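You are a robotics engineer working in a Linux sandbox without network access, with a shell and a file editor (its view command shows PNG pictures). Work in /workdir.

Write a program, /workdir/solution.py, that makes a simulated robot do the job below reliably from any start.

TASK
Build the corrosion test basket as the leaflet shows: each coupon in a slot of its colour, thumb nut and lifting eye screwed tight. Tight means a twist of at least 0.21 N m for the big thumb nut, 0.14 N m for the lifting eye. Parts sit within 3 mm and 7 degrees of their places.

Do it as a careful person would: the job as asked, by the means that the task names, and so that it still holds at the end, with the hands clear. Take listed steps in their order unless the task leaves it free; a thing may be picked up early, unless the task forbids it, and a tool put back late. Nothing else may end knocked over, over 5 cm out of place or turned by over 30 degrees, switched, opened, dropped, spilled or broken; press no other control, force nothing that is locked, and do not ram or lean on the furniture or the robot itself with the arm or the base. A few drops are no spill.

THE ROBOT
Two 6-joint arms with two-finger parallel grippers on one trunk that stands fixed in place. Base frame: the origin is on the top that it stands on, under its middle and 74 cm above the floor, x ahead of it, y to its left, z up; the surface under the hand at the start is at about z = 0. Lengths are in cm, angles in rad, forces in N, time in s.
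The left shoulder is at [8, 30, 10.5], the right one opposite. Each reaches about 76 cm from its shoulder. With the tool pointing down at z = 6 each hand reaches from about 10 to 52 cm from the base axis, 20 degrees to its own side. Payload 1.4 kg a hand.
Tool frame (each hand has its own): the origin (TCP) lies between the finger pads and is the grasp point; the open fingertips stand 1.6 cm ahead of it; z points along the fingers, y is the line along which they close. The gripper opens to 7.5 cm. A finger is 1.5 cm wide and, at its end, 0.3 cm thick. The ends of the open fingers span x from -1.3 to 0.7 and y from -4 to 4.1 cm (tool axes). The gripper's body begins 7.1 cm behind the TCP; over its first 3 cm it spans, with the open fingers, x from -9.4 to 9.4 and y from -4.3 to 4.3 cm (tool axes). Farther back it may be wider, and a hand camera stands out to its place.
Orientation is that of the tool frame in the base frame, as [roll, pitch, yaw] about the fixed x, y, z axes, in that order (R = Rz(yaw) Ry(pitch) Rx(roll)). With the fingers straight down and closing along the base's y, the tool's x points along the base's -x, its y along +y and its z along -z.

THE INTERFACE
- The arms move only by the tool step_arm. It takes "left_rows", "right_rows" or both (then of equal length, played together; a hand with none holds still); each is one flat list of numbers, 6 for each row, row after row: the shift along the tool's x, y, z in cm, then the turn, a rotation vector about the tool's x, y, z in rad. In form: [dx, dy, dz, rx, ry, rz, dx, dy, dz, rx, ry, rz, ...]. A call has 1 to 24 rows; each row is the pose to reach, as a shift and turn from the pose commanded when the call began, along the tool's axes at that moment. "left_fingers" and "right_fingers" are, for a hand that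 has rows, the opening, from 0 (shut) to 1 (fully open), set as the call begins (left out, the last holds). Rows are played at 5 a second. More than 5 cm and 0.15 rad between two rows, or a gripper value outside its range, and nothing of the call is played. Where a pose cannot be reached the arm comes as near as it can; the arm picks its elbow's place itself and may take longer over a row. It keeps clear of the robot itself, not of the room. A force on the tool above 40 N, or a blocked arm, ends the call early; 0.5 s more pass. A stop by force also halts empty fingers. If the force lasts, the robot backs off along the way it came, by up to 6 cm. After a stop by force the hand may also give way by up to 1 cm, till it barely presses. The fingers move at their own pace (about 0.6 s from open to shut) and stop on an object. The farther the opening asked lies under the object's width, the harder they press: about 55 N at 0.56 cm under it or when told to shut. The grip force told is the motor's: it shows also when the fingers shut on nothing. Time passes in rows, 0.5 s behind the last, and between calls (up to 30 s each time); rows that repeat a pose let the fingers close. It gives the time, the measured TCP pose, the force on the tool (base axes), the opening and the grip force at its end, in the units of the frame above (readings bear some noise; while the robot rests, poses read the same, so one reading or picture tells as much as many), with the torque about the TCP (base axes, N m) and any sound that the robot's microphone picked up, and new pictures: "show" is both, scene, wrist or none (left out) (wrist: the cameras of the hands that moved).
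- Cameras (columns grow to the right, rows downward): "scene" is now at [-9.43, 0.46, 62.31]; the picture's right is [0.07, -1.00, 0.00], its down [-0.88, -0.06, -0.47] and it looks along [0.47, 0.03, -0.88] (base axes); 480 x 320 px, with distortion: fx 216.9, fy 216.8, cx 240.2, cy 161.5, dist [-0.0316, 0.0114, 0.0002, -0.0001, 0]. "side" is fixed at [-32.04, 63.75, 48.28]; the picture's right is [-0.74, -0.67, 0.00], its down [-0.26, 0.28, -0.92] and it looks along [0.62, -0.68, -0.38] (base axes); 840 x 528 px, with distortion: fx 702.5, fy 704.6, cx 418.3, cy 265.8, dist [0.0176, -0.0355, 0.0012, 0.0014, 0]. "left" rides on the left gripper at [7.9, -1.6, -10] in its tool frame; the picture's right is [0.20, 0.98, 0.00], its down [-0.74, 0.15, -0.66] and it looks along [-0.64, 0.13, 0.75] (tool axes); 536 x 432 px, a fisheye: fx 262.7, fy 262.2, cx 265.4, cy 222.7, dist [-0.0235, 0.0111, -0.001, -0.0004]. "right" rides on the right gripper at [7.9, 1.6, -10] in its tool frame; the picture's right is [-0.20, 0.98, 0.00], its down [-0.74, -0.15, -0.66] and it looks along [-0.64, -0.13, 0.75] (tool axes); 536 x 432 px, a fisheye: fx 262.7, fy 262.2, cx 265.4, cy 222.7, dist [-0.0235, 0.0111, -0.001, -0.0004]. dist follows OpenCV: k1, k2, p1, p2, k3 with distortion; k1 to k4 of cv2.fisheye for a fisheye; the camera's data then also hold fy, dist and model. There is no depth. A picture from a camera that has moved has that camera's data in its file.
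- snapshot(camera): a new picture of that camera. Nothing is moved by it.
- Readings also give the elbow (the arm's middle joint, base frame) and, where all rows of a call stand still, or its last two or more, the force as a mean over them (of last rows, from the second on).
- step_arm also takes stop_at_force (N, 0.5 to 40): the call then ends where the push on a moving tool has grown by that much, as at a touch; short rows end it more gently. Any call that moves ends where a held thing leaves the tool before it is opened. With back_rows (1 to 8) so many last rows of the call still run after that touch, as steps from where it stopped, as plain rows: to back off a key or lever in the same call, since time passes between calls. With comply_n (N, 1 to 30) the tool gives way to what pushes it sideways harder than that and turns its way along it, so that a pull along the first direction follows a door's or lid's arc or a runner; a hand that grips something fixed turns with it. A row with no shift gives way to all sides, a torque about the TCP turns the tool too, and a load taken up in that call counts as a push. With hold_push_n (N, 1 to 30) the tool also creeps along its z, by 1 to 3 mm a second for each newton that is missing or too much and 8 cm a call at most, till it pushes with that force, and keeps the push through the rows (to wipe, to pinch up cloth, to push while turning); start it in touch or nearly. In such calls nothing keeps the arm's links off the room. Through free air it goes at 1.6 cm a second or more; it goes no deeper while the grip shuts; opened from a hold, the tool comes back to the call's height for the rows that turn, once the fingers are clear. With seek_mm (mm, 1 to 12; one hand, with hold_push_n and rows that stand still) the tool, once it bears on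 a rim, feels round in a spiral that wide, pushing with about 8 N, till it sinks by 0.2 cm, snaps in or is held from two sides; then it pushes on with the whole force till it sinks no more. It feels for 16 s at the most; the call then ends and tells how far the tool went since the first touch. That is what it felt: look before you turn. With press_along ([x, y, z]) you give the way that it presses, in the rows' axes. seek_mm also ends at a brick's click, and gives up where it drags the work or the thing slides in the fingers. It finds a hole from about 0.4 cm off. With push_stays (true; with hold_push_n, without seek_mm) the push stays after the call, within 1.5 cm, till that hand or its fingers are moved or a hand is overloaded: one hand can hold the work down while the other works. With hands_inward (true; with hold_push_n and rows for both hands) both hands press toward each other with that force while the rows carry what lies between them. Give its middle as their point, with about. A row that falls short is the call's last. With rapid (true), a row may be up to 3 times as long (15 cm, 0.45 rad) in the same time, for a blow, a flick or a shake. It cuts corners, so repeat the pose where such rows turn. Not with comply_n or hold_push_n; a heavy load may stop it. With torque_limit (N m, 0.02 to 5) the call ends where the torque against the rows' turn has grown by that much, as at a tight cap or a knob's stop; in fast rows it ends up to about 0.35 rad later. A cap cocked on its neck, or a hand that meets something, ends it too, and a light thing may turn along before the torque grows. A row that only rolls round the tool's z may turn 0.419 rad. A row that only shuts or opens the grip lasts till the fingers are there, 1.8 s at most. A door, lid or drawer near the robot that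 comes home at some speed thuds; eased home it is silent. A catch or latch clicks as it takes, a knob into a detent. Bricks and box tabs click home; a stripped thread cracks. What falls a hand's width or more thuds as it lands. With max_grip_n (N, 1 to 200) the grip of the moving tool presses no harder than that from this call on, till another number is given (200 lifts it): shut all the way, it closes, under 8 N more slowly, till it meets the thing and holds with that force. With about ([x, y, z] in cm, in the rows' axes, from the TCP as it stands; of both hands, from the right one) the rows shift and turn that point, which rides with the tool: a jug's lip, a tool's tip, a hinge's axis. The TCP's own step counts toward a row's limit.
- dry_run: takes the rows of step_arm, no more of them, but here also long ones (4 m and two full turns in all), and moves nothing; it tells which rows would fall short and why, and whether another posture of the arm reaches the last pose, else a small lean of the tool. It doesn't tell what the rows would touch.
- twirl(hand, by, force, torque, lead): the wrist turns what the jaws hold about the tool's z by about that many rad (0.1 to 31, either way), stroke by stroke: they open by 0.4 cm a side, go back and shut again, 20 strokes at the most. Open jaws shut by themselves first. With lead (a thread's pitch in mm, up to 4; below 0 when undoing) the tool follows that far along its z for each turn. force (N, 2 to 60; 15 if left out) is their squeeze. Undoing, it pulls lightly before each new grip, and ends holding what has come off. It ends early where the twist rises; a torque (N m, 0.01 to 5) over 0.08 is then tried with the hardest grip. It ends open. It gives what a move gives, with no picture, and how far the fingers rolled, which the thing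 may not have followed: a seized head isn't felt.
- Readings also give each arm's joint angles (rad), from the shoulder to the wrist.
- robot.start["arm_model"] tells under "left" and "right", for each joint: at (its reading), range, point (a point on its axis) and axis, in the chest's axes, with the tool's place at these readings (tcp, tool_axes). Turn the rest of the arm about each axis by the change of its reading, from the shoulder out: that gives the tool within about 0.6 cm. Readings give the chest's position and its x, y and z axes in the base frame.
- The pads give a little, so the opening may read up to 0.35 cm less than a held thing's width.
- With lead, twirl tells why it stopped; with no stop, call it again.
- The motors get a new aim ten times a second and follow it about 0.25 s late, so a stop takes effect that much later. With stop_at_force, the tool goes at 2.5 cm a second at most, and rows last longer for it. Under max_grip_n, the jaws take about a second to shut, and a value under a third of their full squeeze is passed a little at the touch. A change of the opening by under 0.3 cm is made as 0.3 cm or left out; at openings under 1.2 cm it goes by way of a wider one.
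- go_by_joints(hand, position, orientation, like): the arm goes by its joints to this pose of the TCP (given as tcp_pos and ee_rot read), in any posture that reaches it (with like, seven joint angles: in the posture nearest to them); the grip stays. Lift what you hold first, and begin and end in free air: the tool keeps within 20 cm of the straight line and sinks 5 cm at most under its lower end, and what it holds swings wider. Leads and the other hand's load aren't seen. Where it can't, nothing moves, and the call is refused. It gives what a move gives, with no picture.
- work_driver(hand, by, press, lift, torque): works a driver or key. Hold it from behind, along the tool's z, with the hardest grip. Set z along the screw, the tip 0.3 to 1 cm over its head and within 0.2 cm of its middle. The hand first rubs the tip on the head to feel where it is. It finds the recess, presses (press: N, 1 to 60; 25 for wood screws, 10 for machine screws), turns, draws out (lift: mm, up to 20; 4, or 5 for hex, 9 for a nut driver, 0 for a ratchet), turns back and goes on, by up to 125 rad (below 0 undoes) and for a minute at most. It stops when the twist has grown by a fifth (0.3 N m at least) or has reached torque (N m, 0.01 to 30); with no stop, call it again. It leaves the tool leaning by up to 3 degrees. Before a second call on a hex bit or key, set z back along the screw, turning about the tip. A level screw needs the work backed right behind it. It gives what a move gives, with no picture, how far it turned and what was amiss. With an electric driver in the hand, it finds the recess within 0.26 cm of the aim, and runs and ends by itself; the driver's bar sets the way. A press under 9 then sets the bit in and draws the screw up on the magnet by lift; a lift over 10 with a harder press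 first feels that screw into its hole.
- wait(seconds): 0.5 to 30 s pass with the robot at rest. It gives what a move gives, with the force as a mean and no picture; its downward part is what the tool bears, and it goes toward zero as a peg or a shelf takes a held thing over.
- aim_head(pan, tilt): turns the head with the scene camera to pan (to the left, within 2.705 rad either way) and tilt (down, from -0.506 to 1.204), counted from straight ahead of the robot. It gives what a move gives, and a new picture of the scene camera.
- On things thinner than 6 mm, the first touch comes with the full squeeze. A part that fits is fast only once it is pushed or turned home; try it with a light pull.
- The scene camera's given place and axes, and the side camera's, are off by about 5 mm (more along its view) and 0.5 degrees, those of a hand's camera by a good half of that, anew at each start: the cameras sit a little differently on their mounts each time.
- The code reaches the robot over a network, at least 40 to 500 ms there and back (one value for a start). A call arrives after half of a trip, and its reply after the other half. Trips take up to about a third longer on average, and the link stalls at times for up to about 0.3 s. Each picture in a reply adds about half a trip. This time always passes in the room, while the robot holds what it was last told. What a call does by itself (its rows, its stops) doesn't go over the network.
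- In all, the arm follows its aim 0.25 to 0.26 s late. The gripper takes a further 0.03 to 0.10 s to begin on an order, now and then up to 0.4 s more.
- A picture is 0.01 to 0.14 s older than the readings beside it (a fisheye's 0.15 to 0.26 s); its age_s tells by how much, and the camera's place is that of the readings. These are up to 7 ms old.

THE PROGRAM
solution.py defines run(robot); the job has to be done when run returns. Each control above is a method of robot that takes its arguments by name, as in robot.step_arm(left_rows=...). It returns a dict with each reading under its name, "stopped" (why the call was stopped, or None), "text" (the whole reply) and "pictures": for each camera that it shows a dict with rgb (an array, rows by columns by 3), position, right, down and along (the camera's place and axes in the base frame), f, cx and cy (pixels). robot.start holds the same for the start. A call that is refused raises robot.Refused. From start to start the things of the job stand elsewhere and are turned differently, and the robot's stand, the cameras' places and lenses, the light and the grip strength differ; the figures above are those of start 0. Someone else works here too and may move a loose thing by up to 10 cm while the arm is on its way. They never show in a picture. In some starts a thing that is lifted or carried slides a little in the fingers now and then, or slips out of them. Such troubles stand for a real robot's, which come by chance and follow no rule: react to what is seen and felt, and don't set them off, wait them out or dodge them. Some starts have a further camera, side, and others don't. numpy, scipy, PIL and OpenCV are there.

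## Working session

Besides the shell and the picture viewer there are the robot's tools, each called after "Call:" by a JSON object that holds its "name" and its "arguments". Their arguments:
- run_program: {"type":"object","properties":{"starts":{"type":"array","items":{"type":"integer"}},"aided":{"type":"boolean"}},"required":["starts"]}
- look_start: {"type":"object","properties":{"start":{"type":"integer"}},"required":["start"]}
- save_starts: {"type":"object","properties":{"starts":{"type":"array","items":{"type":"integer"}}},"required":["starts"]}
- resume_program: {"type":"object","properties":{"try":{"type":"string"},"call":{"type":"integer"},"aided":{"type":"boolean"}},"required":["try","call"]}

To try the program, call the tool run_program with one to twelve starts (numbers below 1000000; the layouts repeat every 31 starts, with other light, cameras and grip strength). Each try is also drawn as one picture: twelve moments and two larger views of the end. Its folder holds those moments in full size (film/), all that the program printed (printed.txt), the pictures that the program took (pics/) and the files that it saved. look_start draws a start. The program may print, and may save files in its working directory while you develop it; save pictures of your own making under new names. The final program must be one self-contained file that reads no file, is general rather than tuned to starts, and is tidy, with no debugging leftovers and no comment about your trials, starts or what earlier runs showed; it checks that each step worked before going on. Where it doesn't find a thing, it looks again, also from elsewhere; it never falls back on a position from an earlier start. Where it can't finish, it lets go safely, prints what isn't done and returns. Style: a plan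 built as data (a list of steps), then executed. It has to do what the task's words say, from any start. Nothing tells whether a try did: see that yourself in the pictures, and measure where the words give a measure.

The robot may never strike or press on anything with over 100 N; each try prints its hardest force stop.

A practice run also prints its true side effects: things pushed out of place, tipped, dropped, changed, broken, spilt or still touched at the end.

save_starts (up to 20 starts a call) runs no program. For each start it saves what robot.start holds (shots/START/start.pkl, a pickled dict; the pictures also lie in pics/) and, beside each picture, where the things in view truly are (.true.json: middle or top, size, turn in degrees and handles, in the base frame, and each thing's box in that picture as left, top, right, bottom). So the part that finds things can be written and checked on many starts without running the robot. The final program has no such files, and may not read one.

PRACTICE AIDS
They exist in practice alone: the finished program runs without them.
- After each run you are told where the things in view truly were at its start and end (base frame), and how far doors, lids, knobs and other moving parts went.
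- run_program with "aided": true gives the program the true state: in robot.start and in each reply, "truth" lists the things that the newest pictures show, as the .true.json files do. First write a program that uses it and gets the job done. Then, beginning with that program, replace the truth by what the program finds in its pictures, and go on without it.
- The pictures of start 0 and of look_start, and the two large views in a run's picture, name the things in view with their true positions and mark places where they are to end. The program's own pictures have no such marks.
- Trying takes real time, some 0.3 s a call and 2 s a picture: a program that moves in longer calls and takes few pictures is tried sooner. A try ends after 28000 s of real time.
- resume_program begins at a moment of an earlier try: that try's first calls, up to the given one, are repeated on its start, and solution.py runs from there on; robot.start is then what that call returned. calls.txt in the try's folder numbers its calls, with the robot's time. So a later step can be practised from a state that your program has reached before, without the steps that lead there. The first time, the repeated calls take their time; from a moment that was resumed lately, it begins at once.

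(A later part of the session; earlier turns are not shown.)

Call:
{"name": "run_program", "arguments": {"starts": [234,235,236,237,238,239,240,241,242,243,244,245], "aided": true}}

```text
start 234: the program ran to its end; ended at 768 s after 348 calls; force stops 0; side effects: none; picture: runs/049_start234/film.png
truly, at the start (base frame, cm): basket foot middle [15.2, 7.3, 7.4], turned -159.0 degrees; slotted carrier middle [37.9, 14.4, 1.8], turned -5.0 degrees; keeper disc middle [41.5, 37.5, 1.2], turned 171.0 degrees; copper coupon middle [27.7, -8.7, 3.9], turned -107.0 degrees; brass coupon middle [43.8, -13.6, 3.9], turned -107.0 degrees; steel coupon middle [35.7, -11.2, 3.9], turned -107.0 degrees; copper coupon middle [39.8, -12.4, 3.9], turned -107.0 degrees; brass coupon middle [31.7, -10.0, 3.9], turned -107.0 degrees; steel coupon middle [47.8, -14.8, 3.9], turned -107.0 degrees; guard rod middle [38.0, -18.3, 4.5], turned -107.0 degrees; guard rod middle [42.0, -19.5, 4.5], turned -107.0 degrees; guard rod middle [46.0, -20.8, 4.5], turned -107.0 degrees; spacer sleeve middle [20.3, -7.9, 2.0], turned 43.0 degrees; thick washer middle [25.9, -14.7, 3.1], turned -107.0 degrees; big thumb nut middle [6.1, -12.0, 0.7], turned -110.0 degrees; lifting eye middle [37.4, -0.5, 0.8], turned -111.0 degrees
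truly, at the end (base frame, cm): basket foot middle [18.7, 6.3, 7.4], turned -160.0 degrees; slotted carrier middle [18.7, 6.3, 3.4], turned -159.0 degrees; keeper disc middle [41.5, 37.5, 1.2], turned 171.0 degrees; copper coupon middle [15.3, 5.0, 5.5], turned -159.0 degrees; brass coupon middle [43.8, -13.6, 3.9], turned -107.0 degrees; steel coupon middle [21.6, 4.0, 5.5], turned 141.0 degrees; copper coupon middle [29.3, -2.3, 0.2], turned -99.0 degrees; brass coupon middle [18.1, 2.8, 5.5], turned -99.0 degrees; steel coupon middle [47.8, -14.8, 3.9], turned -107.0 degrees; guard rod middle [38.0, -18.3, 4.5], turned -107.0 degrees; guard rod middle [42.0, -19.5, 4.5], turned -107.0 degrees; guard rod middle [46.0, -20.8, 4.5], turned -107.0 degrees; spacer sleeve middle [18.7, 6.3, 7.2], turned -87.0 degrees; thick washer middle [25.9, -14.7, 3.1], turned -107.0 degrees; big thumb nut middle [6.1, -12.0, 0.7], turned -110.0 degrees; lifting eye middle [37.4, -0.5, 0.8], turned -111.0 degrees
{'coupon 4': 11, 'guard rod 2': 7, 'eye': 11, 'washer': 9, 'sleeve': 12, 'coupon 6': 8}
FAIL fit coupon 4 Trouble('no grip suits the coupon 4')
t 768.2 calls 348

start 235: the program ran to its end; ended at 987 s after 380 calls; force stops 2, the hardest at 40 N; side effects: none; picture: runs/049_start235/film.png
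truly, at the start (base frame, cm): basket foot middle [14.4, 4.9, 7.4], turned -147.0 degrees; slotted carrier middle [22.4, 29.1, 1.8], turned 115.0 degrees; keeper disc middle [38.0, 28.8, 1.2], turned 168.0 degrees; copper coupon middle [20.5, -11.2, 3.9], turned -85.0 degrees; brass coupon middle [37.2, -9.8, 3.9], turned -85.0 degrees; steel coupon middle [28.9, -10.5, 3.9], turned -85.0 degrees; copper coupon middle [33.0, -10.2, 3.9], turned -85.0 degrees; brass coupon middle [24.7, -10.9, 3.9], turned -85.0 degrees; steel coupon middle [41.4, -9.5, 3.9], turned -85.0 degrees; guard rod middle [33.6, -16.3, 4.5], turned -85.0 degrees; guard rod middle [37.8, -16.0, 4.5], turned -85.0 degrees; guard rod middle [41.9, -15.6, 4.5], turned -85.0 degrees; spacer sleeve middle [14.1, -6.9, 2.0], turned -74.0 degrees; thick washer middle [21.0, -17.4, 3.1], turned -85.0 degrees; big thumb nut middle [27.0, 3.5, 0.7], turned 55.0 degrees; lifting eye middle [36.1, -1.4, 0.8], turned -128.0 degrees
truly, at the end (base frame, cm): basket foot middle [15.8, 7.3, 7.4], turned -132.0 degrees; slotted carrier middle [15.8, 7.3, 3.4], turned -133.0 degrees; keeper disc middle [38.0, 28.8, 1.2], turned 168.0 degrees; copper coupon middle [20.5, -11.2, 3.9], turned -85.0 degrees; brass coupon middle [37.2, -9.8, 3.9], turned -85.0 degrees; steel coupon middle [28.9, -10.5, 3.9], turned -85.0 degrees; copper coupon middle [33.0, -10.2, 3.9], turned -85.0 degrees; brass coupon middle [24.7, -10.9, 3.9], turned -85.0 degrees; steel coupon middle [41.4, -9.5, 3.9], turned -85.0 degrees; guard rod middle [33.6, -16.3, 4.5], turned -85.0 degrees; guard rod middle [37.8, -16.0, 4.5], turned -85.0 degrees; guard rod middle [41.9, -15.6, 4.5], turned -85.0 degrees; spacer sleeve middle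 [14.1, -6.9, 2.0], turned -74.0 degrees; thick washer middle [21.0, -17.4, 3.1], turned -85.0 degrees; big thumb nut middle [27.0, 3.5, 0.7], turned 55.0 degrees; lifting eye middle [36.1, -1.4, 0.8], turned -128.0 degrees
{'coupon 5': 9, 'guard rod 2': 9, 'nut': 7, 'keeper': 8, 'sleeve': 7, 'coupon 6': 10}
FAIL fit carrier Trouble('cannot find the carrier')
t 986.5 calls 380

start 236: the program ran to its end; ended at 922 s after 436 calls; force stops 0; side effects: none; picture: runs/049_start236/film.png
truly, at the start (base frame, cm): basket foot middle [39.8, 26.1, 7.4], turned 13.0 degrees; slotted carrier middle [13.0, 11.6, 1.8], turned -163.0 degrees; keeper disc middle [41.4, 4.1, 1.2], turned -170.0 degrees; copper coupon middle [26.1, -7.8, 3.9], turned -89.0 degrees; brass coupon middle [42.9, -7.6, 3.9], turned -89.0 degrees; steel coupon middle [34.5, -7.7, 3.9], turned -89.0 degrees; copper coupon middle [38.7, -7.7, 3.9], turned -89.0 degrees; brass coupon middle [30.3, -7.8, 3.9], turned -89.0 degrees; steel coupon middle [47.1, -7.6, 3.9], turned -89.0 degrees; guard rod middle [38.7, -13.9, 4.5], turned -89.0 degrees; guard rod middle [42.9, -13.8, 4.5], turned -89.0 degrees; guard rod middle [47.1, -13.8, 4.5], turned -89.0 degrees; spacer sleeve middle [32.7, -20.3, 2.0], turned 22.0 degrees; thick washer middle [26.1, -14.0, 3.1], turned -89.0 degrees; big thumb nut middle [26.1, 10.9, 0.7], turned -75.0 degrees; lifting eye middle [19.0, -1.0, 0.8], turned -143.0 degrees
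truly, at the end (base frame, cm): basket foot middle [34.0, 15.2, 7.4], turned -16.0 degrees; slotted carrier middle [34.1, 15.2, 3.4], turned -17.0 degrees; keeper disc middle [41.4, 4.1, 1.2], turned -170.0 degrees; copper coupon middle [37.5, 14.2, 5.5], turned -18.0 degrees; brass coupon middle [31.5, 12.7, 5.5], turned 43.0 degrees; steel coupon middle [33.3, 18.7, 5.5], turned -77.0 degrees; copper coupon middle [30.7, 16.2, 5.5], turned -17.0 degrees; brass coupon middle [36.8, 17.7, 5.5], turned 43.0 degrees; steel coupon middle [34.9, 11.7, 5.5], turned -77.0 degrees; guard rod middle [35.4, 19.6, 6.1], turned -122.0 degrees; guard rod middle [29.6, 14.2, 6.1], turned -47.0 degrees; guard rod middle [37.2, 11.9, 6.1], turned -72.0 degrees; spacer sleeve middle [34.1, 15.2, 7.2], turned 4.0 degrees; thick washer middle [26.1, -14.0, 3.1], turned -89.0 degrees; big thumb nut middle [26.1, 10.9, 0.7], turned -75.0 degrees; lifting eye middle [19.0, -1.0, 0.8], turned -143.0 degrees
{'coupon 1': 10, 'guard rod 3': 12, 'nut': 12, 'keeper': 7, 'washer': 10, 'coupon 6': 6}
keeper off [10.17 -8.63 -9.1 ] tilt 0; washer off [  0.45 -30.25  -8.7 ] tilt 0; nut off [ -6.41  -6.31 -12.  ] tilt 0; eye off [ -9.95 -19.71 -14.3 ] tilt 104; copper coupon at [3.64 0.   2.  ] tilt 180
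t 922.1 calls 436

start 237: the program ran to its end; ended at 848 s after 407 calls; force stops 0; side effects: none; picture: runs/049_start237/film.png
truly, at the start (base frame, cm): basket foot middle [36.7, 15.1, 7.4], turned 73.0 degrees; slotted carrier middle [18.2, 31.2, 1.8], turned 89.0 degrees; keeper disc middle [48.9, 33.5, 1.2], turned 131.0 degrees; copper coupon middle [16.6, -7.4, 3.9], turned -87.0 degrees; brass coupon middle [33.4, -6.5, 3.9], turned -87.0 degrees; steel coupon middle [25.0, -7.0, 3.9], turned -87.0 degrees; copper coupon middle [29.2, -6.7, 3.9], turned -87.0 degrees; brass coupon middle [20.8, -7.2, 3.9], turned -87.0 degrees; steel coupon middle [37.6, -6.3, 3.9], turned -87.0 degrees; guard rod middle [29.5, -12.9, 4.5], turned -87.0 degrees; guard rod middle [33.7, -12.7, 4.5], turned -87.0 degrees; guard rod middle [37.9, -12.5, 4.5], turned -87.0 degrees; spacer sleeve middle [28.1, -22.6, 2.0], turned -156.0 degrees; thick washer middle [16.9, -13.6, 3.1], turned -87.0 degrees; big thumb nut middle [31.5, 3.1, 0.7], turned 129.0 degrees; lifting eye middle [22.6, 1.7, 0.8], turned 57.0 degrees
truly, at the end (base frame, cm): basket foot middle [17.8, 10.6, 7.4], turned 136.0 degrees; slotted carrier middle [17.8, 10.6, 3.4], turned 136.0 degrees; keeper disc middle [48.9, 33.5, 1.2], turned 131.0 degrees; copper coupon middle [15.2, 13.1, 5.5], turned -44.0 degrees; brass coupon middle [21.3, 11.6, 5.5], turned 17.0 degrees; steel coupon middle [16.8, 7.1, 5.5], turned -104.0 degrees; copper coupon middle [20.4, 8.1, 5.5], turned 136.0 degrees; brass coupon middle [14.3, 9.7, 5.5], turned -164.0 degrees; steel coupon middle [18.6, 14.0, 5.5], turned -104.0 degrees; guard rod middle [14.6, 7.2, 6.1], turned 92.0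 degrees; guard rod middle [22.2, 9.5, 6.1], turned 91.0 degrees; guard rod middle [16.5, 15.0, 6.1], turned -71.0 degrees; spacer sleeve middle [17.9, 10.6, 7.2], turned 135.0 degrees; thick washer middle [16.9, -13.6, 3.1], turned -87.0 degrees; big thumb nut middle [31.5, 3.1, 0.7], turned 129.0 degrees; lifting eye middle [22.6, 1.7, 0.8], turned 57.0 degrees
{'coupon 6': 10, 'guard rod 3': 7, 'keeper': 13, 'sleeve': 7, 'nut': 7}
sleeve off [-0.07 -0.07  0.1 ] tilt 180; keeper off [ -6.46 -38.08  -9.1 ] tilt 0; washer off [-16.16  18.03  -8.7 ] tilt 0; nut off [-15.06  -4.12 -12.  ] tilt 0; eye off [ -9.64   3.07 -14.3 ] tilt 104
t 848.2 calls 407

start 238: the program ran to its end; ended at 1345 s after 597 calls; force stops 0; side effects: none; picture: runs/049_start238/film.png
truly, at the start (base frame, cm): basket foot middle [25.5, 1.8, 7.4], turned -77.0 degrees; slotted carrier middle [17.9, 17.8, 1.8], turned 82.0 degrees; keeper disc middle [39.9, 21.0, 1.2], turned 1.0 degrees; copper coupon middle [21.5, -16.3, 3.9], turned -118.0 degrees; brass coupon middle [36.4, -24.1, 3.9], turned -118.0 degrees; steel coupon middle [29.0, -20.2, 3.9], turned -118.0 degrees; copper coupon middle [32.7, -22.1, 3.9], turned -118.0 degrees; brass coupon middle [25.2, -18.3, 3.9], turned -118.0 degrees; steel coupon middle [40.1, -26.0, 3.9], turned -118.0 degrees; guard rod middle [29.8, -27.6, 4.5], turned -118.0 degrees; guard rod middle [33.5, -29.6, 4.5], turned -118.0 degrees; guard rod middle [37.3, -31.5, 4.5], turned -118.0 degrees; spacer sleeve middle [17.6, -8.7, 2.0], turned -90.0 degrees; thick washer middle [18.6, -21.8, 3.1], turned -118.0 degrees; big thumb nut middle [45.8, -1.0, 0.7], turned 35.0 degrees; lifting eye middle [38.0, -5.5, 0.8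], turned -30.0 degrees
truly, at the end (base frame, cm): basket foot middle [25.5, 1.8, 7.4], turned -77.0 degrees; slotted carrier middle [25.6, 1.9, 3.4], turned -77.0 degrees; keeper disc middle [39.9, 21.0, 1.2], turned 1.0 degrees; copper coupon middle [26.4, -1.7, 5.5], turned -77.0 degrees; brass coupon middle [22.1, 2.9, 5.5], turned -17.0 degrees; steel coupon middle [28.2, 4.3, 5.5], turned -137.0 degrees; copper coupon middle [24.7, 5.4, 5.5], turned -77.0 degrees; brass coupon middle [29.0, 0.6, 5.5], turned 163.0 degrees; steel coupon middle [24.0, -0.4, 6.2], turned -132.0 degrees; guard rod middle [30.1, 2.9, 6.1], turned -170.0 degrees; guard rod middle [22.4, 5.3, 6.1], turned -47.0 degrees; guard rod middle [24.2, -2.5, 6.1], turned -137.0 degrees; spacer sleeve middle [25.5, 1.9, 7.2], turned -162.0 degrees; thick washer middle [18.6, -21.8, 3.1], turned -118.0 degrees; big thumb nut middle [45.8, -1.0, 0.7], turned 35.0 degrees; lifting eye middle [38.0, -5.5, 0.8], turned -30.0 degrees
{'coupon 5': 9, 'guard rod 1': 8, 'eye': 12, 'sleeve': 13, 'nut': 8, 'coupon 6': 9}
keeper off [-15.47  18.35  -9.1 ] tilt 0; washer off [ 21.44 -12.03  -8.7 ] tilt 0; nut off [  7.29  19.15 -12.  ] tilt 0; eye off [  9.92  10.54 -14.3 ] tilt 104; steel coupon at [ 1.81 -1.96  2.7 ] tilt 31
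t 1344.6 calls 597

start 239: the program ran to its end; ended at 1245 s after 478 calls; force stops 0; side effects: none; picture: runs/049_start239/film.png
truly, at the start (base frame, cm): basket foot middle [13.1, 11.7, 7.4], turned 86.0 degrees; slotted carrier middle [35.2, 18.5, 1.8], turned -91.0 degrees; keeper disc middle [17.7, 33.2, 1.2], turned 2.0 degrees; copper coupon middle [22.0, -6.8, 3.9], turned -90.0 degrees; brass coupon middle [38.8, -6.9, 3.9], turned -90.0 degrees; steel coupon middle [30.4, -6.8, 3.9], turned -90.0 degrees; copper coupon middle [34.6, -6.8, 3.9], turned -90.0 degrees; brass coupon middle [26.2, -6.8, 3.9], turned -90.0 degrees; steel coupon middle [43.0, -6.9, 3.9], turned -90.0 degrees; guard rod middle [34.6, -13.0, 4.5], turned -90.0 degrees; guard rod middle [38.8, -13.1, 4.5], turned -90.0 degrees; guard rod middle [43.0, -13.1, 4.5], turned -90.0 degrees; spacer sleeve middle [47.4, -19.1, 2.0], turned 16.0 degrees; thick washer middle [22.0, -13.0, 3.1], turned -90.0 degrees; big thumb nut middle [28.7, 8.0, 0.7], turned 79.0 degrees; lifting eye middle [49.2, -23.9, 0.8], turned 93.0 degrees
truly, at the end (base frame, cm): basket foot middle [19.4, 9.4, 7.4], turned 71.0 degrees; slotted carrier middle [19.4, 9.3, 3.4], turned 72.0 degrees; keeper disc middle [17.7, 33.2, 1.2], turned 2.0 degrees; copper coupon middle [20.7, 12.6, 5.5], turned -108.0 degrees; brass coupon middle [21.9, 6.6, 5.5], turned -48.0 degrees; steel coupon middle [15.9, 8.6, 5.5], turned 12.0 degrees; copper coupon middle [18.4, 5.8, 5.5], turned -108.0 degrees; brass coupon middle [16.9, 11.8, 5.5], turned -48.0 degrees; steel coupon middle [22.9, 10.0, 5.5], turned -168.0 degrees; guard rod middle [15.0, 10.8, 6.1], turned 163.0 degrees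; guard rod middle [20.3, 4.8, 6.1], turned 102.0 degrees; guard rod middle [22.8, 12.4, 6.1], turned -18.0 degrees; spacer sleeve middle [19.5, 9.3, 7.2], turned 41.0 degrees; thick washer middle [22.0, -13.0, 3.1], turned -90.0 degrees; big thumb nut middle [28.7, 8.0, 0.7], turned 79.0 degrees; lifting eye middle [49.2, -23.9, 0.8], turned 93.0 degrees
{'coupon 1': 9, 'guard rod 1': 8, 'sleeve': 7, 'keeper': 8, 'washer': 10, 'coupon 6': 9}
keeper off [21.95  9.36 -9.1 ] tilt 0; washer off [-20.33  -9.75  -8.7 ] tilt 0; nut off [  1.7   -9.25 -12.  ] tilt 0; eye off [-21.78 -39.02 -14.3 ] tilt 104; copper coupon at [ 3.45 -0.19  2.  ] tilt 178
t 1244.4 calls 478

start 240: the program ran to its end; ended at 1291 s after 542 calls; force stops 0; side effects: none; picture: runs/049_start240/film.png
truly, at the start (base frame, cm): basket foot middle [21.8, 14.6, 7.4], turned -36.0 degrees; slotted carrier middle [20.0, 32.6, 1.8], turned -176.0 degrees; keeper disc middle [40.7, 24.1, 1.2], turned -165.0 degrees; copper coupon middle [23.7, -1.0, 3.9], turned -107.0 degrees; brass coupon middle [39.7, -6.0, 3.9], turned -107.0 degrees; steel coupon middle [31.7, -3.5, 3.9], turned -107.0 degrees; copper coupon middle [35.7, -4.7, 3.9], turned -107.0 degrees; brass coupon middle [27.7, -2.3, 3.9], turned -107.0 degrees; steel coupon middle [43.7, -7.2, 3.9], turned -107.0 degrees; guard rod middle [33.9, -10.7, 4.5], turned -107.0 degrees; guard rod middle [37.9, -11.9, 4.5], turned -107.0 degrees; guard rod middle [41.9, -13.1, 4.5], turned -107.0 degrees; spacer sleeve middle [34.6, 10.5, 2.0], turned -26.0 degrees; thick washer middle [21.8, -7.0, 3.1], turned -107.0 degrees; big thumb nut middle [17.7, -20.1, 0.7], turned 66.0 degrees; lifting eye middle [45.8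, -24.9, 0.8], turned -81.0 degrees
truly, at the end (base frame, cm): basket foot middle [17.9, 9.1, 7.4], turned -65.0 degrees; slotted carrier middle [17.9, 9.1, 3.4], turned -66.0 degrees; keeper disc middle [40.7, 24.1, 1.2], turned -165.0 degrees; copper coupon middle [19.5, 5.8, 5.5], turned -66.0 degrees; brass coupon middle [14.4, 9.6, 5.5], turned -6.0 degrees; steel coupon middle [20.0, 12.0, 5.5], turned 54.0 degrees; copper coupon middle [16.5, 12.4, 5.5], turned -66.0 degrees; brass coupon middle [21.5, 8.7, 5.5], turned 174.0 degrees; steel coupon middle [15.8, 6.2, 5.5], turned -126.0 degrees; guard rod middle [22.1, 11.0, 6.1], turned -141.0 degrees; guard rod middle [14.2, 11.8, 6.1], turned -51.0 degrees; guard rod middle [17.4, 4.5, 6.1], turned 69.0 degrees; spacer sleeve middle [17.9, 9.1, 7.2], turned -1.0 degrees; thick washer middle [21.8, -7.0, 3.1], turned -107.0 degrees; big thumb nut middle [17.7, -20.1, 0.7], turned 66.0 degrees; lifting eye middle [45.8, -24.9, 0.8], turned -81.0 degrees
{'coupon 2': 13, 'guard rod 3': 8, 'washer': 10, 'eye': 10, 'nut': 12, 'coupon 6': 10}
keeper off [-3.96 27.   -9.1 ] tilt 0; washer off [16.24 -3.27 -8.7 ] tilt 0; nut off [ 26.38 -12.52 -12.  ] tilt 0; eye off [ 42.61  10.92 -14.3 ] tilt 104; brass coupon at [1.88 3.09 2.  ] tilt 180
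t 1290.0 calls 542

start 241: the program ran to its end; ended at 750 s after 289 calls; force stops 0; side effects: none; picture: runs/049_start241/film.png
truly, at the start (base frame, cm): basket foot middle [17.5, 10.8, 7.4], turned -80.0 degrees; slotted carrier middle [24.8, 30.1, 1.8], turned 121.0 degrees; keeper disc middle [40.4, 20.5, 1.2], turned -89.0 degrees; copper coupon middle [14.2, -11.6, 3.9], turned -64.0 degrees; brass coupon middle [29.2, -4.1, 3.9], turned -64.0 degrees; steel coupon middle [21.7, -7.9, 3.9], turned -64.0 degrees; copper coupon middle [25.4, -6.0, 3.9], turned -64.0 degrees; brass coupon middle [17.9, -9.7, 3.9], turned -64.0 degrees; steel coupon middle [33.0, -2.3, 3.9], turned -64.0 degrees; guard rod middle [28.2, -11.5, 4.5], turned -64.0 degrees; guard rod middle [32.0, -9.7, 4.5], turned -64.0 degrees; guard rod middle [35.7, -7.8, 4.5], turned -64.0 degrees; spacer sleeve middle [54.4, -14.0, 2.0], turned 140.0 degrees; thick washer middle [16.9, -17.2, 3.1], turned -64.0 degrees; big thumb nut middle [28.5, 5.6, 0.7], turned 169.0 degrees; lifting eye middle [44.8, 36.5, 0.8], turned 68.0 degrees
truly, at the end (base frame, cm): basket foot middle [18.4, 6.4, 7.4], turned -94.0 degrees; slotted carrier middle [18.4, 6.4, 3.4], turned -94.0 degrees; keeper disc middle [40.4, 20.5, 1.2], turned -89.0 degrees; copper coupon middle [16.7, -9.4, 4.9], turned -68.0 degrees; brass coupon middle [29.2, -4.1, 3.9], turned -64.0 degrees; steel coupon middle [21.7, -7.9, 3.9], turned -64.0 degrees; copper coupon middle [25.4, -6.0, 3.9], turned -64.0 degrees; brass coupon middle [18.2, -9.6, 3.9], turned -64.0 degrees; steel coupon middle [33.0, -2.3, 3.9], turned -64.0 degrees; guard rod middle [28.2, -11.5, 4.5], turned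 -64.0 degrees; guard rod middle [32.0, -9.7, 4.5], turned -64.0 degrees; guard rod middle [35.7, -7.8, 4.5], turned -64.0 degrees; spacer sleeve middle [18.4, 6.5, 7.2], turned 179.0 degrees; thick washer middle [16.9, -17.2, 3.1], turned -64.0 degrees; big thumb nut middle [28.5, 5.6, 0.7], turned 169.0 degrees; lifting eye middle [44.8, 36.5, 0.8], turned 68.0 degrees
{'coupon 1': 13, 'guard rod 2': 11, 'keeper': 10, 'nut': 12, 'washer': 9, 'coupon 6': 10}
FAIL fit coupon 1 Trouble('no grip suits the coupon 1')
t 749.7 calls 289

start 242: the program ran to its end; ended at 1216 s after 461 calls; force stops 0; side effects: none; picture: runs/049_start242/film.png
truly, at the start (base frame, cm): basket foot middle [17.1, 11.0, 7.4], turned 84.0 degrees; slotted carrier middle [21.7, 29.2, 1.8], turned 111.0 degrees; keeper disc middle [38.8, 30.3, 1.2], turned 10.0 degrees; copper coupon middle [26.0, -2.1, 3.9], turned -96.0 degrees; brass coupon middle [42.7, -3.7, 3.9], turned -96.0 degrees; steel coupon middle [34.4, -2.9, 3.9], turned -96.0 degrees; copper coupon middle [38.5, -3.3, 3.9], turned -96.0 degrees; brass coupon middle [30.2, -2.5, 3.9], turned -96.0 degrees; steel coupon middle [46.9, -4.2, 3.9], turned -96.0 degrees; guard rod middle [37.9, -9.5, 4.5], turned -96.0 degrees; guard rod middle [42.1, -9.9, 4.5], turned -96.0 degrees; guard rod middle [46.3, -10.3, 4.5], turned -96.0 degrees; spacer sleeve middle [18.3, -14.5, 2.0], turned 155.0 degrees; thick washer middle [25.4, -8.2, 3.1], turned -96.0 degrees; big thumb nut middle [30.1, 15.7, 0.7], turned -17.0 degrees; lifting eye middle [34.8, 5.9, 0.8], turned -62.0 degrees
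truly, at the end (base frame, cm): basket foot middle [15.3, 0.2, 7.4], turned 145.0 degrees; slotted carrier middle [15.3, 0.3, 3.4], turned 144.0 degrees; keeper disc middle [38.8, 30.3, 1.2], turned 10.0 degrees; copper coupon middle [12.4, 2.5, 5.5], turned -36.0 degrees; brass coupon middle [18.6, 1.8, 5.5], turned -156.0 degrees; steel coupon middle [15.0, -3.3, 5.5], turned -96.0 degrees; copper coupon middle [18.3, -1.8, 5.5], turned 144.0 degrees; brass coupon middle [12.0, -1.0, 5.5], turned 24.0 degrees; steel coupon middle [46.1, -5.1, 2.0], turned -93.0 degrees; guard rod middle [37.9, -9.5, 4.5], turned -96.0 degrees; guard rod middle [42.1, -9.9, 4.5], turned -96.0 degrees; guard rod middle [46.3, -10.3, 4.5], turned -96.0 degrees; spacer sleeve middle [15.3, 0.3, 7.2], turned -79.0 degrees; thick washer middle [25.4, -8.2, 3.1], turned -96.0 degrees; big thumb nut middle [30.1, 15.7, 0.7], turned -17.0 degrees; lifting eye middle [34.8, 5.9, 0.8], turned -62.0 degrees
{'coupon 2': 11, 'guard rod 2': 12, 'washer': 11, 'eye': 9, 'sleeve': 9, 'coupon 6': 11}
FAIL fit coupon 6 Trouble('no grip suits the coupon 6')
t 1215.1 calls 461

start 243: the program ran to its end; ended at 1252 s after 635 calls; force stops 0; side effects: none; picture: runs/049_start243/film.png
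truly, at the start (base frame, cm): basket foot middle [22.5, 20.1, 7.4], turned -96.0 degrees; slotted carrier middle [27.7, 41.0, 1.8], turned 17.0 degrees; keeper disc middle [39.0, 25.3, 1.2], turned -110.0 degrees; copper coupon middle [24.3, 2.5, 3.9], turned -90.0 degrees; brass coupon middle [41.1, 2.5, 3.9], turned -90.0 degrees; steel coupon middle [32.7, 2.5, 3.9], turned -90.0 degrees; copper coupon middle [36.9, 2.5, 3.9], turned -90.0 degrees; brass coupon middle [28.5, 2.5, 3.9], turned -90.0 degrees; steel coupon middle [45.3, 2.5, 3.9], turned -90.0 degrees; guard rod middle [36.9, -3.7, 4.5], turned -90.0 degrees; guard rod middle [41.1, -3.7, 4.5], turned -90.0 degrees; guard rod middle [45.3, -3.7, 4.5], turned -90.0 degrees; spacer sleeve middle [45.1, 9.2, 2.0], turned -73.0 degrees; thick washer middle [24.3, -3.7, 3.1], turned -90.0 degrees; big thumb nut middle [53.0, -6.1, 0.7], turned -137.0 degrees; lifting eye middle [22.8, -11.3, 0.8], turned 74.0 degrees
truly, at the end (base frame, cm): basket foot middle [23.8, 12.3, 7.4], turned -82.0 degrees; slotted carrier middle [23.9, 12.3, 3.4], turned -82.0 degrees; keeper disc middle [39.0, 25.3, 1.2], turned -110.0 degrees; copper coupon middle [24.6, 8.7, 5.5], turned -82.0 degrees; brass coupon middle [20.5, 13.6, 5.5], turned -22.0 degrees; steel coupon middle [26.8, 14.4, 5.5], turned -142.0 degrees; copper coupon middle [23.4, 15.9, 5.5], turned -82.0 degrees; brass coupon middle [27.3, 11.1, 5.5], turned -22.0 degrees; steel coupon middle [21.1, 10.1, 5.5], turned -142.0 degrees; guard rod middle [28.4, 13.0, 6.1], turned -83.0 degrees; guard rod middle [21.0, 15.9, 6.1], turned -67.0 degrees; guard rod middle [22.2, 8.0, 6.1], turned -127.0 degrees; spacer sleeve middle [23.9, 12.2, 7.2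], turned 37.0 degrees; thick washer middle [24.3, -3.7, 3.1], turned -90.0 degrees; big thumb nut middle [53.0, -6.1, 0.7], turned -137.0 degrees; lifting eye middle [22.8, -11.3, 0.8], turned 74.0 degrees
{'coupon 3': 11, 'guard rod 1': 10, 'sleeve': 11, 'keeper': 8, 'eye': 12, 'coupon 6': 8}
sleeve off [0.11 0.09 0.1 ] tilt 180; keeper off [-10.76  16.86  -9.1 ] tilt 0; washer off [15.91 -1.73 -8.7 ] tilt 0; nut off [ 22.28  26.36 -12.  ] tilt 0; eye off [ 23.23  -4.27 -14.3 ] tilt 104
t 1252.3 calls 635

start 244: the program ran to its end; ended at 1009 s after 450 calls; force stops 0; side effects: none; picture: runs/049_start244/film.png
truly, at the start (base frame, cm): basket foot middle [23.0, 14.0, 7.4], turned 170.0 degrees; slotted carrier middle [22.0, 30.1, 1.8], turned -155.0 degrees; keeper disc middle [41.4, 31.0, 1.2], turned -35.0 degrees; copper coupon middle [14.1, -3.7, 3.9], turned -101.0 degrees; brass coupon middle [30.6, -6.9, 3.9], turned -101.0 degrees; steel coupon middle [22.3, -5.3, 3.9], turned -101.0 degrees; copper coupon middle [26.4, -6.1, 3.9], turned -101.0 degrees; brass coupon middle [18.2, -4.5, 3.9], turned -101.0 degrees; steel coupon middle [34.7, -7.7, 3.9], turned -101.0 degrees; guard rod middle [25.3, -12.2, 4.5], turned -101.0 degrees; guard rod middle [29.4, -13.0, 4.5], turned -101.0 degrees; guard rod middle [33.5, -13.8, 4.5], turned -101.0 degrees; spacer sleeve middle [38.7, 12.2, 2.0], turned 2.0 degrees; thick washer middle [12.9, -9.8, 3.1], turned -101.0 degrees; big thumb nut middle [39.8, 6.9, 0.7], turned 80.0 degrees; lifting eye middle [39.8, 18.2, 0.8], turned 38.0 degrees
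truly, at the end (base frame, cm): basket foot middle [22.5, 4.8, 7.4], turned -115.0 degrees; slotted carrier middle [22.6, 4.8, 3.4], turned -115.0 degrees; keeper disc middle [41.4, 31.0, 1.2], turned -35.0 degrees; copper coupon middle [21.1, 1.5, 5.5], turned -115.0 degrees; brass coupon middle [20.3, 7.7, 5.5], turned -55.0 degrees; steel coupon middle [26.2, 5.1, 5.5], turned -175.0 degrees; copper coupon middle [24.1, 8.0, 5.5], turned -115.0 degrees; brass coupon middle [24.7, 1.8, 5.5], turned -55.0 degrees; steel coupon middle [19.0, 4.5, 5.5], turned 5.0 degrees; guard rod middle [26.7, 2.8, 6.1], turned 155.0 degrees; guard rod middle [22.2, 9.3, 6.1], turned -58.0 degrees; guard rod middle [18.8, 2.2, 6.1], turned 140.0 degrees; spacer sleeve middle [22.5, 4.8, 7.2], turned -24.0 degrees; thick washer middle [12.9, -9.8, 3.1], turned -101.0 degrees; big thumb nut middle [39.8, 6.9, 0.7], turned 80.0 degrees; lifting eye middle [39.8, 18.2, 0.8], turned 38.0 degrees
{'coupon 6': 9, 'guard rod 2': 9, 'eye': 12, 'washer': 8, 'keeper': 10}
keeper off [-31.73   6.06  -9.1 ] tilt 0; washer off [17.29 -2.53 -8.7 ] tilt 0; nut off [ -9.21  14.79 -12.  ] tilt 0; eye off [-19.46  10.02 -14.3 ] tilt 104; steel coupon at [ 1.75 -3.05  2.  ] tilt 180
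t 1008.2 calls 450

start 245: the program ran to its end; ended at 1202 s after 462 calls; force stops 0; side effects: none; picture: runs/049_start245/film.png
truly, at the start (base frame, cm): basket foot middle [27.8, 6.6, 7.4], turned -163.0 degrees; slotted carrier middle [23.6, 29.8, 1.8], turned 104.0 degrees; keeper disc middle [43.4, 22.7, 1.2], turned 172.0 degrees; copper coupon middle [24.4, -10.9, 3.9], turned -86.0 degrees; brass coupon middle [41.2, -9.7, 3.9], turned -86.0 degrees; steel coupon middle [32.8, -10.3, 3.9], turned -86.0 degrees; copper coupon middle [37.0, -10.0, 3.9], turned -86.0 degrees; brass coupon middle [28.6, -10.6, 3.9], turned -86.0 degrees; steel coupon middle [45.4, -9.4, 3.9], turned -86.0 degrees; guard rod middle [37.5, -16.2, 4.5], turned -86.0 degrees; guard rod middle [41.6, -15.9, 4.5], turned -86.0 degrees; guard rod middle [45.8, -15.5, 4.5], turned -86.0 degrees; spacer sleeve middle [47.6, 4.5, 2.0], turned -77.0 degrees; thick washer middle [24.9, -17.1, 3.1], turned -86.0 degrees; big thumb nut middle [28.3, 18.1, 0.7], turned 104.0 degrees; lifting eye middle [11.3, 0.2, 0.8], turned 44.0 degrees
truly, at the end (base frame, cm): basket foot middle [18.8, 6.7, 7.4], turned -58.0 degrees; slotted carrier middle [18.8, 6.7, 3.4], turned -58.0 degrees; keeper disc middle [43.4, 22.7, 1.2], turned 172.0 degrees; copper coupon middle [20.7, 3.7, 5.5], turned -57.0 degrees; brass coupon middle [15.2, 6.4, 5.5], turned -178.0 degrees; steel coupon middle [20.4, 9.9, 5.5], turned -118.0 degrees; copper coupon middle [16.8, 9.7, 5.5], turned -58.0 degrees; brass coupon middle [22.4, 6.9, 5.5], turned -177.0 degrees; steel coupon middle [17.1, 3.5, 5.5], turned -118.0 degrees; guard rod middle [22.7, 9.1, 6.1], turned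 -113.0 degrees; guard rod middle [14.8, 8.8, 6.1], turned -42.0 degrees; guard rod middle [19.0, 2.1, 6.1], turned -88.0 degrees; spacer sleeve middle [18.8, 6.7, 7.2], turned 9.0 degrees; thick washer middle [24.9, -17.1, 3.1], turned -86.0 degrees; big thumb nut middle [28.3, 18.1, 0.7], turned 104.0 degrees; lifting eye middle [11.3, 0.2, 0.8], turned 44.0 degrees
{'coupon 3': 9, 'guard rod 1': 11, 'eye': 13, 'sleeve': 13, 'keeper': 7, 'coupon 6': 10}
keeper off [-0.53 29.34 -9.1 ] tilt 0; washer off [23.42 -7.44 -8.7 ] tilt 0; nut off [ -4.63  14.1  -12.  ] tilt 0; eye off [  1.54  -9.8  -14.3 ] tilt 104; steel coupon at [ 1.81 -3.14  2.  ] tilt 180
t 1200.5 calls 462
```

```bash
cd /workdir; grep -v "  fit[0-9]" runs/049_start235/log.txt | cut -c1-260 | awk '/STATE.*3 fit carrier/{f=1} f' | head -150
```

```text
[  43  108.1] STATE 43 3 fit carrier
[  43  108.1] fit <fit carrier>
[  43  108.1] .fetch <fit carrier>
[  43  108.1] ..review
[  44  108.1] ..pick carrier grip(2.0 left w2.4 lean -25/25 to foot)
[  44  108.1] ...=route [[1.25 0.16 1.23 1.42 0.01 0.01],[-1.5   0.04  1.22  1.39 -0.   -0.  ],[-1.5   0.    1.35  1.3   0.    0.  ]] right to [  8.1  -61.98  24.62] lean 28
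[  46  120.2] ...=route [[ 1.5  -0.11  0.96  1.27  0.01 -0.  ],[ 0.25 -0.31  1.9   1.43 -0.18  0.42],[ 0.26  0.2   2.03  1.32 -0.18  0.42]] left to [23.8  29.75  6.45] lean 25
[  49  128.4] ...=see True left carrier est [23.63 29.34  0.06] yaw 115.6 tilt 0.1 TRUE [22.4, 29.1, 1.8] z0 0.0 yaw 115.0 tilt 0
[  50  131.4] ...=settle None miss [-0.09  0.01 -0.08] rot [-0.18  0.15 -0.14] droop [0 0 0 0 0 0]
[  51  133.4] ...=settle None miss [0.02 0.1  0.17] rot [ 0.15 -0.02 -0.25] droop [0 0 0 0 0 0]
[  52  135.4] ...=fingers None tcp [24.03 29.73  3.91] lean 25 gap 2.27 F [-0.7 -0.1 -0.2] lag [-2  4  3 -6 -1 -1]
[  53  137.7] ..=pick None tcp [24.29 29.78  6.9 ] lean 25 gap 2.27 F [ 0.   0.2 -3.8] lag [ -1 -12   4  44 -12   2]
[  53  137.7] .insert carrier 13.30 1.50
[  53  137.7] ..take_aim carrier 13.30 0
[  53  137.7] ...=route [[-1.36  0.08  1.58  1.3   0.39 -2.02]] left to [22.66 -1.97 20.26] lean 25
[  56  147.6] ...=see True left carrier est [23.1  -2.29 15.71] yaw -116.7 tilt 0.8 inhand [-1.46 -0.01  4.36] TRUE [21.8, -2.3, 17.3] z0 15.3 yaw -117.0 tilt 1
[  56  147.6] ...=see True left foot est [18.02  6.97  0.01] yaw -117.9 tilt 0.3 TRUE [16.7, 6.9, 7.4] z0 0.0 yaw -118.0 tilt 0
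[  60  157.7] ...=settle None miss [-0.05 -0.14 -0.1 ] rot [ 0.07 -0.19 -0.07] droop [ 3 -1 -3  2  1 -3]
[  61  160.3] ...=push_to -0.06 to 11.90 rel [-0.03  0.08 11.84 -0.1   0.13  0.04] F [ 0.   0.4 -4.1]
[  61  160.3] ..=enter True carrier at -1.46
[  62  162.2] ..=push_to 0.26 to 9.80 rel [-0.01  0.11 10.06  0.4  -0.45  0.14] F [ 0.1 -0.6 -3.3]
[  63  164.2] ..=push_to 0.15 to 7.30 rel [ 0.06  0.01  7.45  0.34 -0.26 -0.11] F [ 0.5 -0.3 -3.4]
[  64  166.2] ..=push_to 0.07 to 4.80 rel [ 0.17  0.07  4.87  0.14  0.02 -0.03] F [ 0.6 -1.8 -2.9]
[  65  168.3] ...=settle None miss [ 0.03 -0.08  0.09] rot [-0.07  0.15  0.12] droop [ 3 -1 -3  2  1 -3]
[  66  170.7] ...=push_to 0.66 to 0.50 rel [ 0.08  0.19  1.16  0.47 -0.1   0.01] F [-0.3 -0.4  0.5]
[  66  170.7] ..=enter False carrier at -0.34
[  69  177.0] ...=settle None miss [-0.13 -0.04 -0.63] rot [ 0.06 -0.96  0.05] droop [ -4 -17 -15  28  18   6]
[  70  178.8] ...=push_to 0.69 to 0.50 rel [ 0.12 -0.07  1.19 -0.17 -0.1  -0.03] F [ 0.2 -2.2 -3.2]
[  70  178.8] ..=enter False carrier at -0.31
[  73  185.3] ...=settle None miss [-0.66  0.22 -0.61] rot [ 0.   -1.93  0.29] droop [ -2 -21 -22  24  40   2]
[  74  187.2] ...=push_to 0.71 to 0.50 rel [ 0.08 -0.63  1.21 -1.58 -0.31 -0.08] F [-3.9  3.  -2.7]
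[  74  187.2] ..=enter False carrier at -0.29
[  77  193.9] ...=settle None miss [-0.86  0.15 -0.58] rot [-0.09 -2.56  0.41] droop [  3 -24 -24  15  40   1]
[  78  196.0] ...=push_to 0.67 to 0.50 rel [ 0.25 -0.87  1.17 -1.93 -0.77 -0.41] F [-2.8  2.3 -3.3]
[  78  196.0] ..=enter False carrier at -0.33
[  81  202.7] ...=settle None miss [-0.75  0.4  -0.59] rot [ 0.09 -2.75  0.08] droop [ -1 -23 -28  -3  40  -4]
[  82  204.8] ...=push_to 0.69 to 0.50 rel [ 0.08 -0.85  1.19 -2.12 -0.58 -0.07] F [-3.5  4.7 -0.9]
[  82  204.8] ..=enter False carrier at -0.31
[  85  211.7] ...=settle None miss [-1.1   0.22 -0.64] rot [-0.02 -3.07  0.3 ] droop [  6 -21 -30 -17  40  -8]
[  86  213.5] ...=push_to 0.66 to 0.50 rel [ 0.15 -0.99  1.16 -2.42 -0.88 -0.12] F [-6.4  2.1  1.5]
[  86  213.5] ..=enter False carrier at -0.34
[  89  220.7] ...=settle None miss [-0.82  0.12 -0.58] rot [-0.56 -2.54  0.24] droop [  1 -24 -31 -26  40  -3]
[  90  222.7] ...=push_to 0.71 to 0.50 rel [ 0.32 -0.67  1.21 -1.72 -0.79 -0.39] F [-2.6  2.7 -1.5]
[  90  222.7] ..=enter False carrier at -0.29
[  93  230.0] ...=settle None miss [-0.82 -0.2  -0.57] rot [-0.57 -2.52  0.16] droop [  0 -27 -33 -16  40   1]
[  94  232.0] ...=push_to 0.71 to 0.50 rel [ 0.4  -0.62  1.21 -1.81 -1.03 -0.17] F [-3.6  0.1 -3. ]
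[  94  232.0] ..=enter False carrier at -0.29
[  97  239.5] ...=settle None miss [-0.96  0.27 -0.57] rot [-0.45 -2.76  0.21] droop [  5 -29 -31 -38  40  -7]
[  98  241.6] ...=push_to 0.72 to 0.50 rel [ 0.4  -0.95  1.22 -2.15 -1.12 -0.69] F [-4.4  3.2 -2.4]
[  98  241.6] ..=enter False carrier at -0.28
[  99  244.0] ..=push_to 1.63 to -0.45 rel [ 0.28 -0.81  1.18 -1.4  -0.81 -1.09] F [-11.    5.7   8.9]
[  99  244.0] TROUBLE the carrier does not go home
[  99  244.0] recover <fit carrier>
[ 100  245.6] .=fingers None tcp [18.1   5.7   8.35] lean 30 gap 3.57 F [-1.5  2.3  1.2] lag [  3   5   4 -51  32   0]
[ 101  247.6] .look_at carrier [left]
[ 101  247.6] ..=route [[-1.07 -0.28  1.74  1.34 -0.01 -0.01],[-1.07 -0.34  2.07  1.07 -0.01 -0.01]] left to [16.26 10.31 13.64] lean 20
[ 104  255.0] ...=see False left foot est [18.02  6.97  0.01] yaw -117.9 tilt 0.3 TRUE [15.8, 7.4, 7.4] z0 0.0 yaw -132.0 tilt 0
[ 104  255.0] ..=see False left carrier est [18.01  6.97  1.51] yaw -117.9 tilt 0.3 local [0.  0.  1.5 0.  0.  0. ] TRUE [15.8, 7.3, 3.4] z0 1.6 yaw -133.0 tilt 0
[ 105  255.0] ..=route [[-0.8  -0.45  2.19  1.04 -0.38 -0.74]] left to [18.24 12.47 12.83] lean 30
[ 107  259.0] ...=see False left foot est [18.02  6.97  0.01] yaw -117.9 tilt 0.3 TRUE [15.8, 7.4, 7.4] z0 0.0 yaw -132.0 tilt 0
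[ 107  259.0] ..=see False left carrier est [18.01  6.97  1.51] yaw -117.9 tilt 0.3 local [0.  0.  1.5 0.  0.  0. ] TRUE [15.8, 7.3, 3.4] z0 1.6 yaw -133.0 tilt 0
[ 108  259.0] .locate carrier
[ 108  259.0] ..look_at carrier [left,right]
[ 108  259.0] ...=route [[-1.1  -0.4   2.01  1.19 -0.02 -0.01]] left to [14.95 11.72 15.9 ] lean 20
[ 110  262.9] ...=see False left carrier est [17.2   7.11  0.  ] yaw -119.0 tilt 0.0 TRUE [15.8, 7.3, 3.4] z0 1.6 yaw -133.0 tilt 0
[ 111  262.9] ...=route [[-0.72 -0.5   2.13  1.18 -0.41 -0.84]] left to [17.71 14.59 14.79] lean 30
[ 113  267.2] ...=see False left carrier est [17.2   7.11  0.  ] yaw -119.0 tilt 0.0 TRUE [15.8, 7.3, 3.4] z0 1.6 yaw -133.0 tilt 0
[ 114  267.2] ..survey [carrier] []
[ 114  267.2] ...=route [[ 1.5  -0.    1.35  1.3  -0.   -0.  ]] left to [ 7.96 61.99 24.92] lean 28
[ 118  278.8] ...=route [[ 0.39 -0.19  1.76  1.03  0.    0.  ]] right to [ 33.88 -18.56  19.61] lean 32
[ 121  286.4] ...=route [[ 0.77 -0.78  2.03  1.34  0.01  0.01]] right to [ 15.5  -20.5   19.61] lean 32
[ 123  290.0] ...=route [[-1.5   0.    1.35  1.3   0.    0.  ]] right to [  8.11 -61.99  24.63] lean 28
[ 125  298.8] ...=route [[-1.22  0.02  1.58  1.   -0.02 -0.01]] left to [17.97 -3.67 19.61] lean 32
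[ 128  308.1] ...=route [[-0.75 -0.78  2.05  1.33 -0.02 -0.02]] left to [15.5  20.5  19.61] lean 32
[ 130  312.0] ...=route [[-0.38 -0.18  1.77  1.02 -0.01 -0.  ]] left to [33.88 18.56 19.61] lean 32
[ 132  315.6] ...=route [[ 1.5  -0.    1.35  1.3  -0.   -0.  ]] left to [ 7.96 61.99 24.92] lean 28
[ 134  323.2] ...=route [[-1.5   0.04  1.21  1.39 -0.   -0.  ],[1.22 0.02 1.57 1.01 0.01 0.  ]] right to [17.97  3.67 19.61] lean 32
[ 137  332.8] TROUBLE cannot find the carrier
[ 137  332.8] recover <fit carrier>
[ 138  335.0] .=fingers None tcp [17.86  3.52 19.98] lean 32 gap 7.49 F [-0.1 -1.5  0.2] lag [ 1 11  1 -4 -6 -4]
[ 139  337.6] fit <fit carrier>
[ 139  337.6] .fetch <fit carrier>
[ 139  337.6] ..review
[ 140  337.6] ..pick carrier grip(1.7 left w2.4 lean -20/20 to foot)
[ 140  337.6] ...=route [[-1.5   0.    1.35  1.3   0.    0.  ]] right to [  8.11 -61.99  24.63] lean 28
[ 142  347.6] ...=route [[-1.49 -0.28  1.98  1.34  0.32 -1.91],[-1.5  -0.23  2.38  0.88  0.32 -1.91]] left to [16.79  7.21  6.45] lean 20
[ 145  360.7]   ! step_arm stopped in row 6 (left hand): the force on the tool passed its limit at 40 N (the readings are from after the stop); the commanded pose is now the measured one | stops so far: 1, the hardest at 40 N / stopped in row 6 (left hand): th
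[ 145  360.7] TROUBLE the left arm was stopped: stopped in row 6 (left hand): the force on the tool passed its limit at 40 N (the readings are from after the stop); the commanded pose is now the measured one
[ 145  360.7] recover <fit carrier>
[ 146  362.2]   ! step_arm None | stops so far: 1, the hardest at 40 N
[ 146  362.2] .=fingers None tcp [18.32  5.56 16.07] lean 28 gap 4.2 F [-0.1  1.  -0.1] lag [-2 -1  1  0  6 -1]
[ 147  364.2]   ! step_arm None | stops so far: 1, the hardest at 40 N
[ 147  364.2] fit <fit carrier>
[ 147  364.2] .fetch <fit carrier>
[ 147  364.2] ..review
[ 148  364.2] ..pick carrier grip(1.7 left w2.4 lean -20/20 to foot)
[ 148  364.2] ...=route [[-1.49 -0.29  1.79  1.31  0.44 -1.91],[-1.09 -0.3   2.06  1.15 -0.77 -1.24],[-1.5  -0.23  2.38  0.88  0.32 -1.91]] left to [16.79  7.21  6.45] lean 20
[ 149  370.5]   ! step_arm None | stops so far: 1, the hardest at 40 N
[ 150  373.9]   ! step_arm None | stops so far: 1, the hardest at 40 N
[ 151  373.9] ...=see False left carrier est [17.2   7.11  0.  ] yaw -119.0 tilt 0.0 TRUE [15.8, 7.3, 3.4] z0 1.6 yaw -133.0 tilt 0
[ 151  373.9] ...seek left carrier
[ 151  373.9] ....locate carrier
[ 151  373.9] .....look_at carrier [left,right]
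[ 151  373.9] ......=route [[-1.09 -0.36  1.82  1.33 -0.02 -0.02],[-1.1  -0.4   2.01  1.18 -0.02 -0.01]] left to [14.95 11.72 15.9 ] lean 20
[ 152  380.6]   ! step_arm None | stops so far: 1, the hardest at 40 N
[ 153  382.1]   ! step_arm None | stops so far: 1, the hardest at 40 N
[ 154  382.1] ......=see False left carrier est [17.2   7.11  0.  ] yaw -119.0 tilt 0.0 TRUE [15.8, 7.3, 3.4] z0 1.6 yaw -133.0 tilt 0
[ 155  382.1] ......=route [[-0.72 -0.5   2.13  1.18 -0.41 -0.84]] left to [17.71 14.59 14.79] lean 30
[ 156  386.4]   ! step_arm None | stops so far: 1, the hardest at 40 N
[ 157  386.4] ......=see False left carrier est [17.2   7.11  0.  ] yaw -119.0 tilt 0.0 TRUE [15.8, 7.3, 3.4] z0 1.6 yaw -133.0 tilt 0
[ 158  386.4] .....survey [carrier] []
[ 158  386.4] ......=route [[ 1.5  -0.    1.35  1.3  -0.   -0.  ]] left to [ 7.96 61.98 25.01] lean 28
[ 159  393.5]   ! step_arm None | stops so far: 1, the hardest at 40 N
[ 160  396.7]   ! step_arm None | stops so far: 1, the hardest at 40 N
[ 161  398.1]   ! aim_head None | stops so far: 1, the hardest at 40 N
[ 162  398.1] ......=route [[ 0.39 -0.19  1.76  1.03  0.    0.  ]] right to [ 33.88 -18.56  19.61] lean 32
[ 163  404.5]   ! step_arm None | stops so far: 1, the hardest at 40 N
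[ 164  405.7]   ! step_arm None | stops so far: 1, the hardest at 40 N
[ 165  405.7] ......=route [[ 0.77 -0.78  2.03  1.34  0.01  0.01]] right to [ 15.5  -20.5   19.61] lean 32
[ 166  409.2]   ! step_arm None | stops so far: 1, the hardest at 40 N
[ 167  409.2] ......=route [[-1.5  -0.    1.35  1.3   0.    0.  ]] right to [  8.11 -61.99  24.62] lean 28
[ 168  415.8]   ! step_arm None | stops so far: 1, the hardest at 40 N
[ 169  418.2]   ! step_arm None | stops so far: 1, the hardest at 40 N
[ 169  418.2] ......=route [[-1.22  0.02  1.58  0.99 -0.02 -0.01]] left to [17.97 -3.67 19.61] lean 32
[ 170  423.8]   ! step_arm None | stops so far: 1, the hardest at 40 N
[ 171  427.4]   ! step_arm None | stops so far: 1, the hardest at 40 N
[ 172  427.4] ......=route [[-0.75 -0.78  2.05  1.33 -0.02 -0.03]] left to [15.5  20.5  19.61] lean 32
[ 173  431.3]   ! step_arm None | stops so far: 1, the hardest at 40 N
[ 174  431.3] ......=route [[-0.38 -0.18  1.77  1.01 -0.01 -0.  ]] left to [33.88 18.56 19.61] lean 32
[ 175  434.8]   ! step_arm None | stops so far: 1, the hardest at 40 N
[ 176  434.8] ......=route [[ 1.5  -0.    1.35  1.3  -0.   -0.  ]] left to [ 7.96 61.98 25.01] lean 28
[ 177  441.2]   ! step_arm None | stops so far: 1, the hardest at 40 N
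[ 178  442.4]   ! step_arm None | stops so far: 1, the hardest at 40 N
[ 178  442.4] ......=route [[-1.5   0.04  1.22  1.39 -0.01  0.  ],[1.22 0.02 1.57 1.01 0.01 0.  ]] right to [17.97  3.67 19.61] lean 32
[ 179  448.1]   ! step_arm None | stops so far: 1, the hardest at 40 N
[ 180  452.1]   ! step_arm None | stops so far: 1, the hardest at 40 N
[ 181  452.1] TROUBLE cannot find the carrier
[ 181  452.1] recover <fit carrier>
[ 182  454.1]   ! step_arm None | stops so far: 1, the hardest at 40 N
[ 182  454.1] .=fingers None tcp [17.9   3.84 20.37] lean 32 gap 7.49 F [-0.1 -1.3 -0.1] lag [  1   1  25 -13  -8   3]
[ 183  456.8]   ! step_arm None | stops so far: 1, the hardest at 40 N
[ 183  456.8] fit <fit carrier>
[ 183  456.8] .fetch <fit carrier>
[ 183  456.8] ..review
[ 184  456.8] ..pick carrier grip(1.6 left w2.4 lean -25/25 to foot)
[ 184  456.8] ...=route [[-1.5  -0.    1.35  1.3   0.    0.  ]] right to [  8.11 -61.99  24.62] lean 28
[ 185  463.0]   ! step_arm None | stops so far: 1, the hardest at 40 N
[ 186  466.4]   ! step_arm None | stops so far: 1, the hardest at 40 N
[ 186  466.4] ...=route [[-1.55 -0.3   2.03  1.3   0.41 -1.86],[-1.56 -0.29  2.3   1.02  0.41 -1.85],[-1.56 -0.24  2.43  0.84  0.41 -1.85]] left to [16.71  7.23  6.45] lean 25
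[ 187  472.1]   ! step_arm None | stops so far: 1, the hardest at 40 N
```

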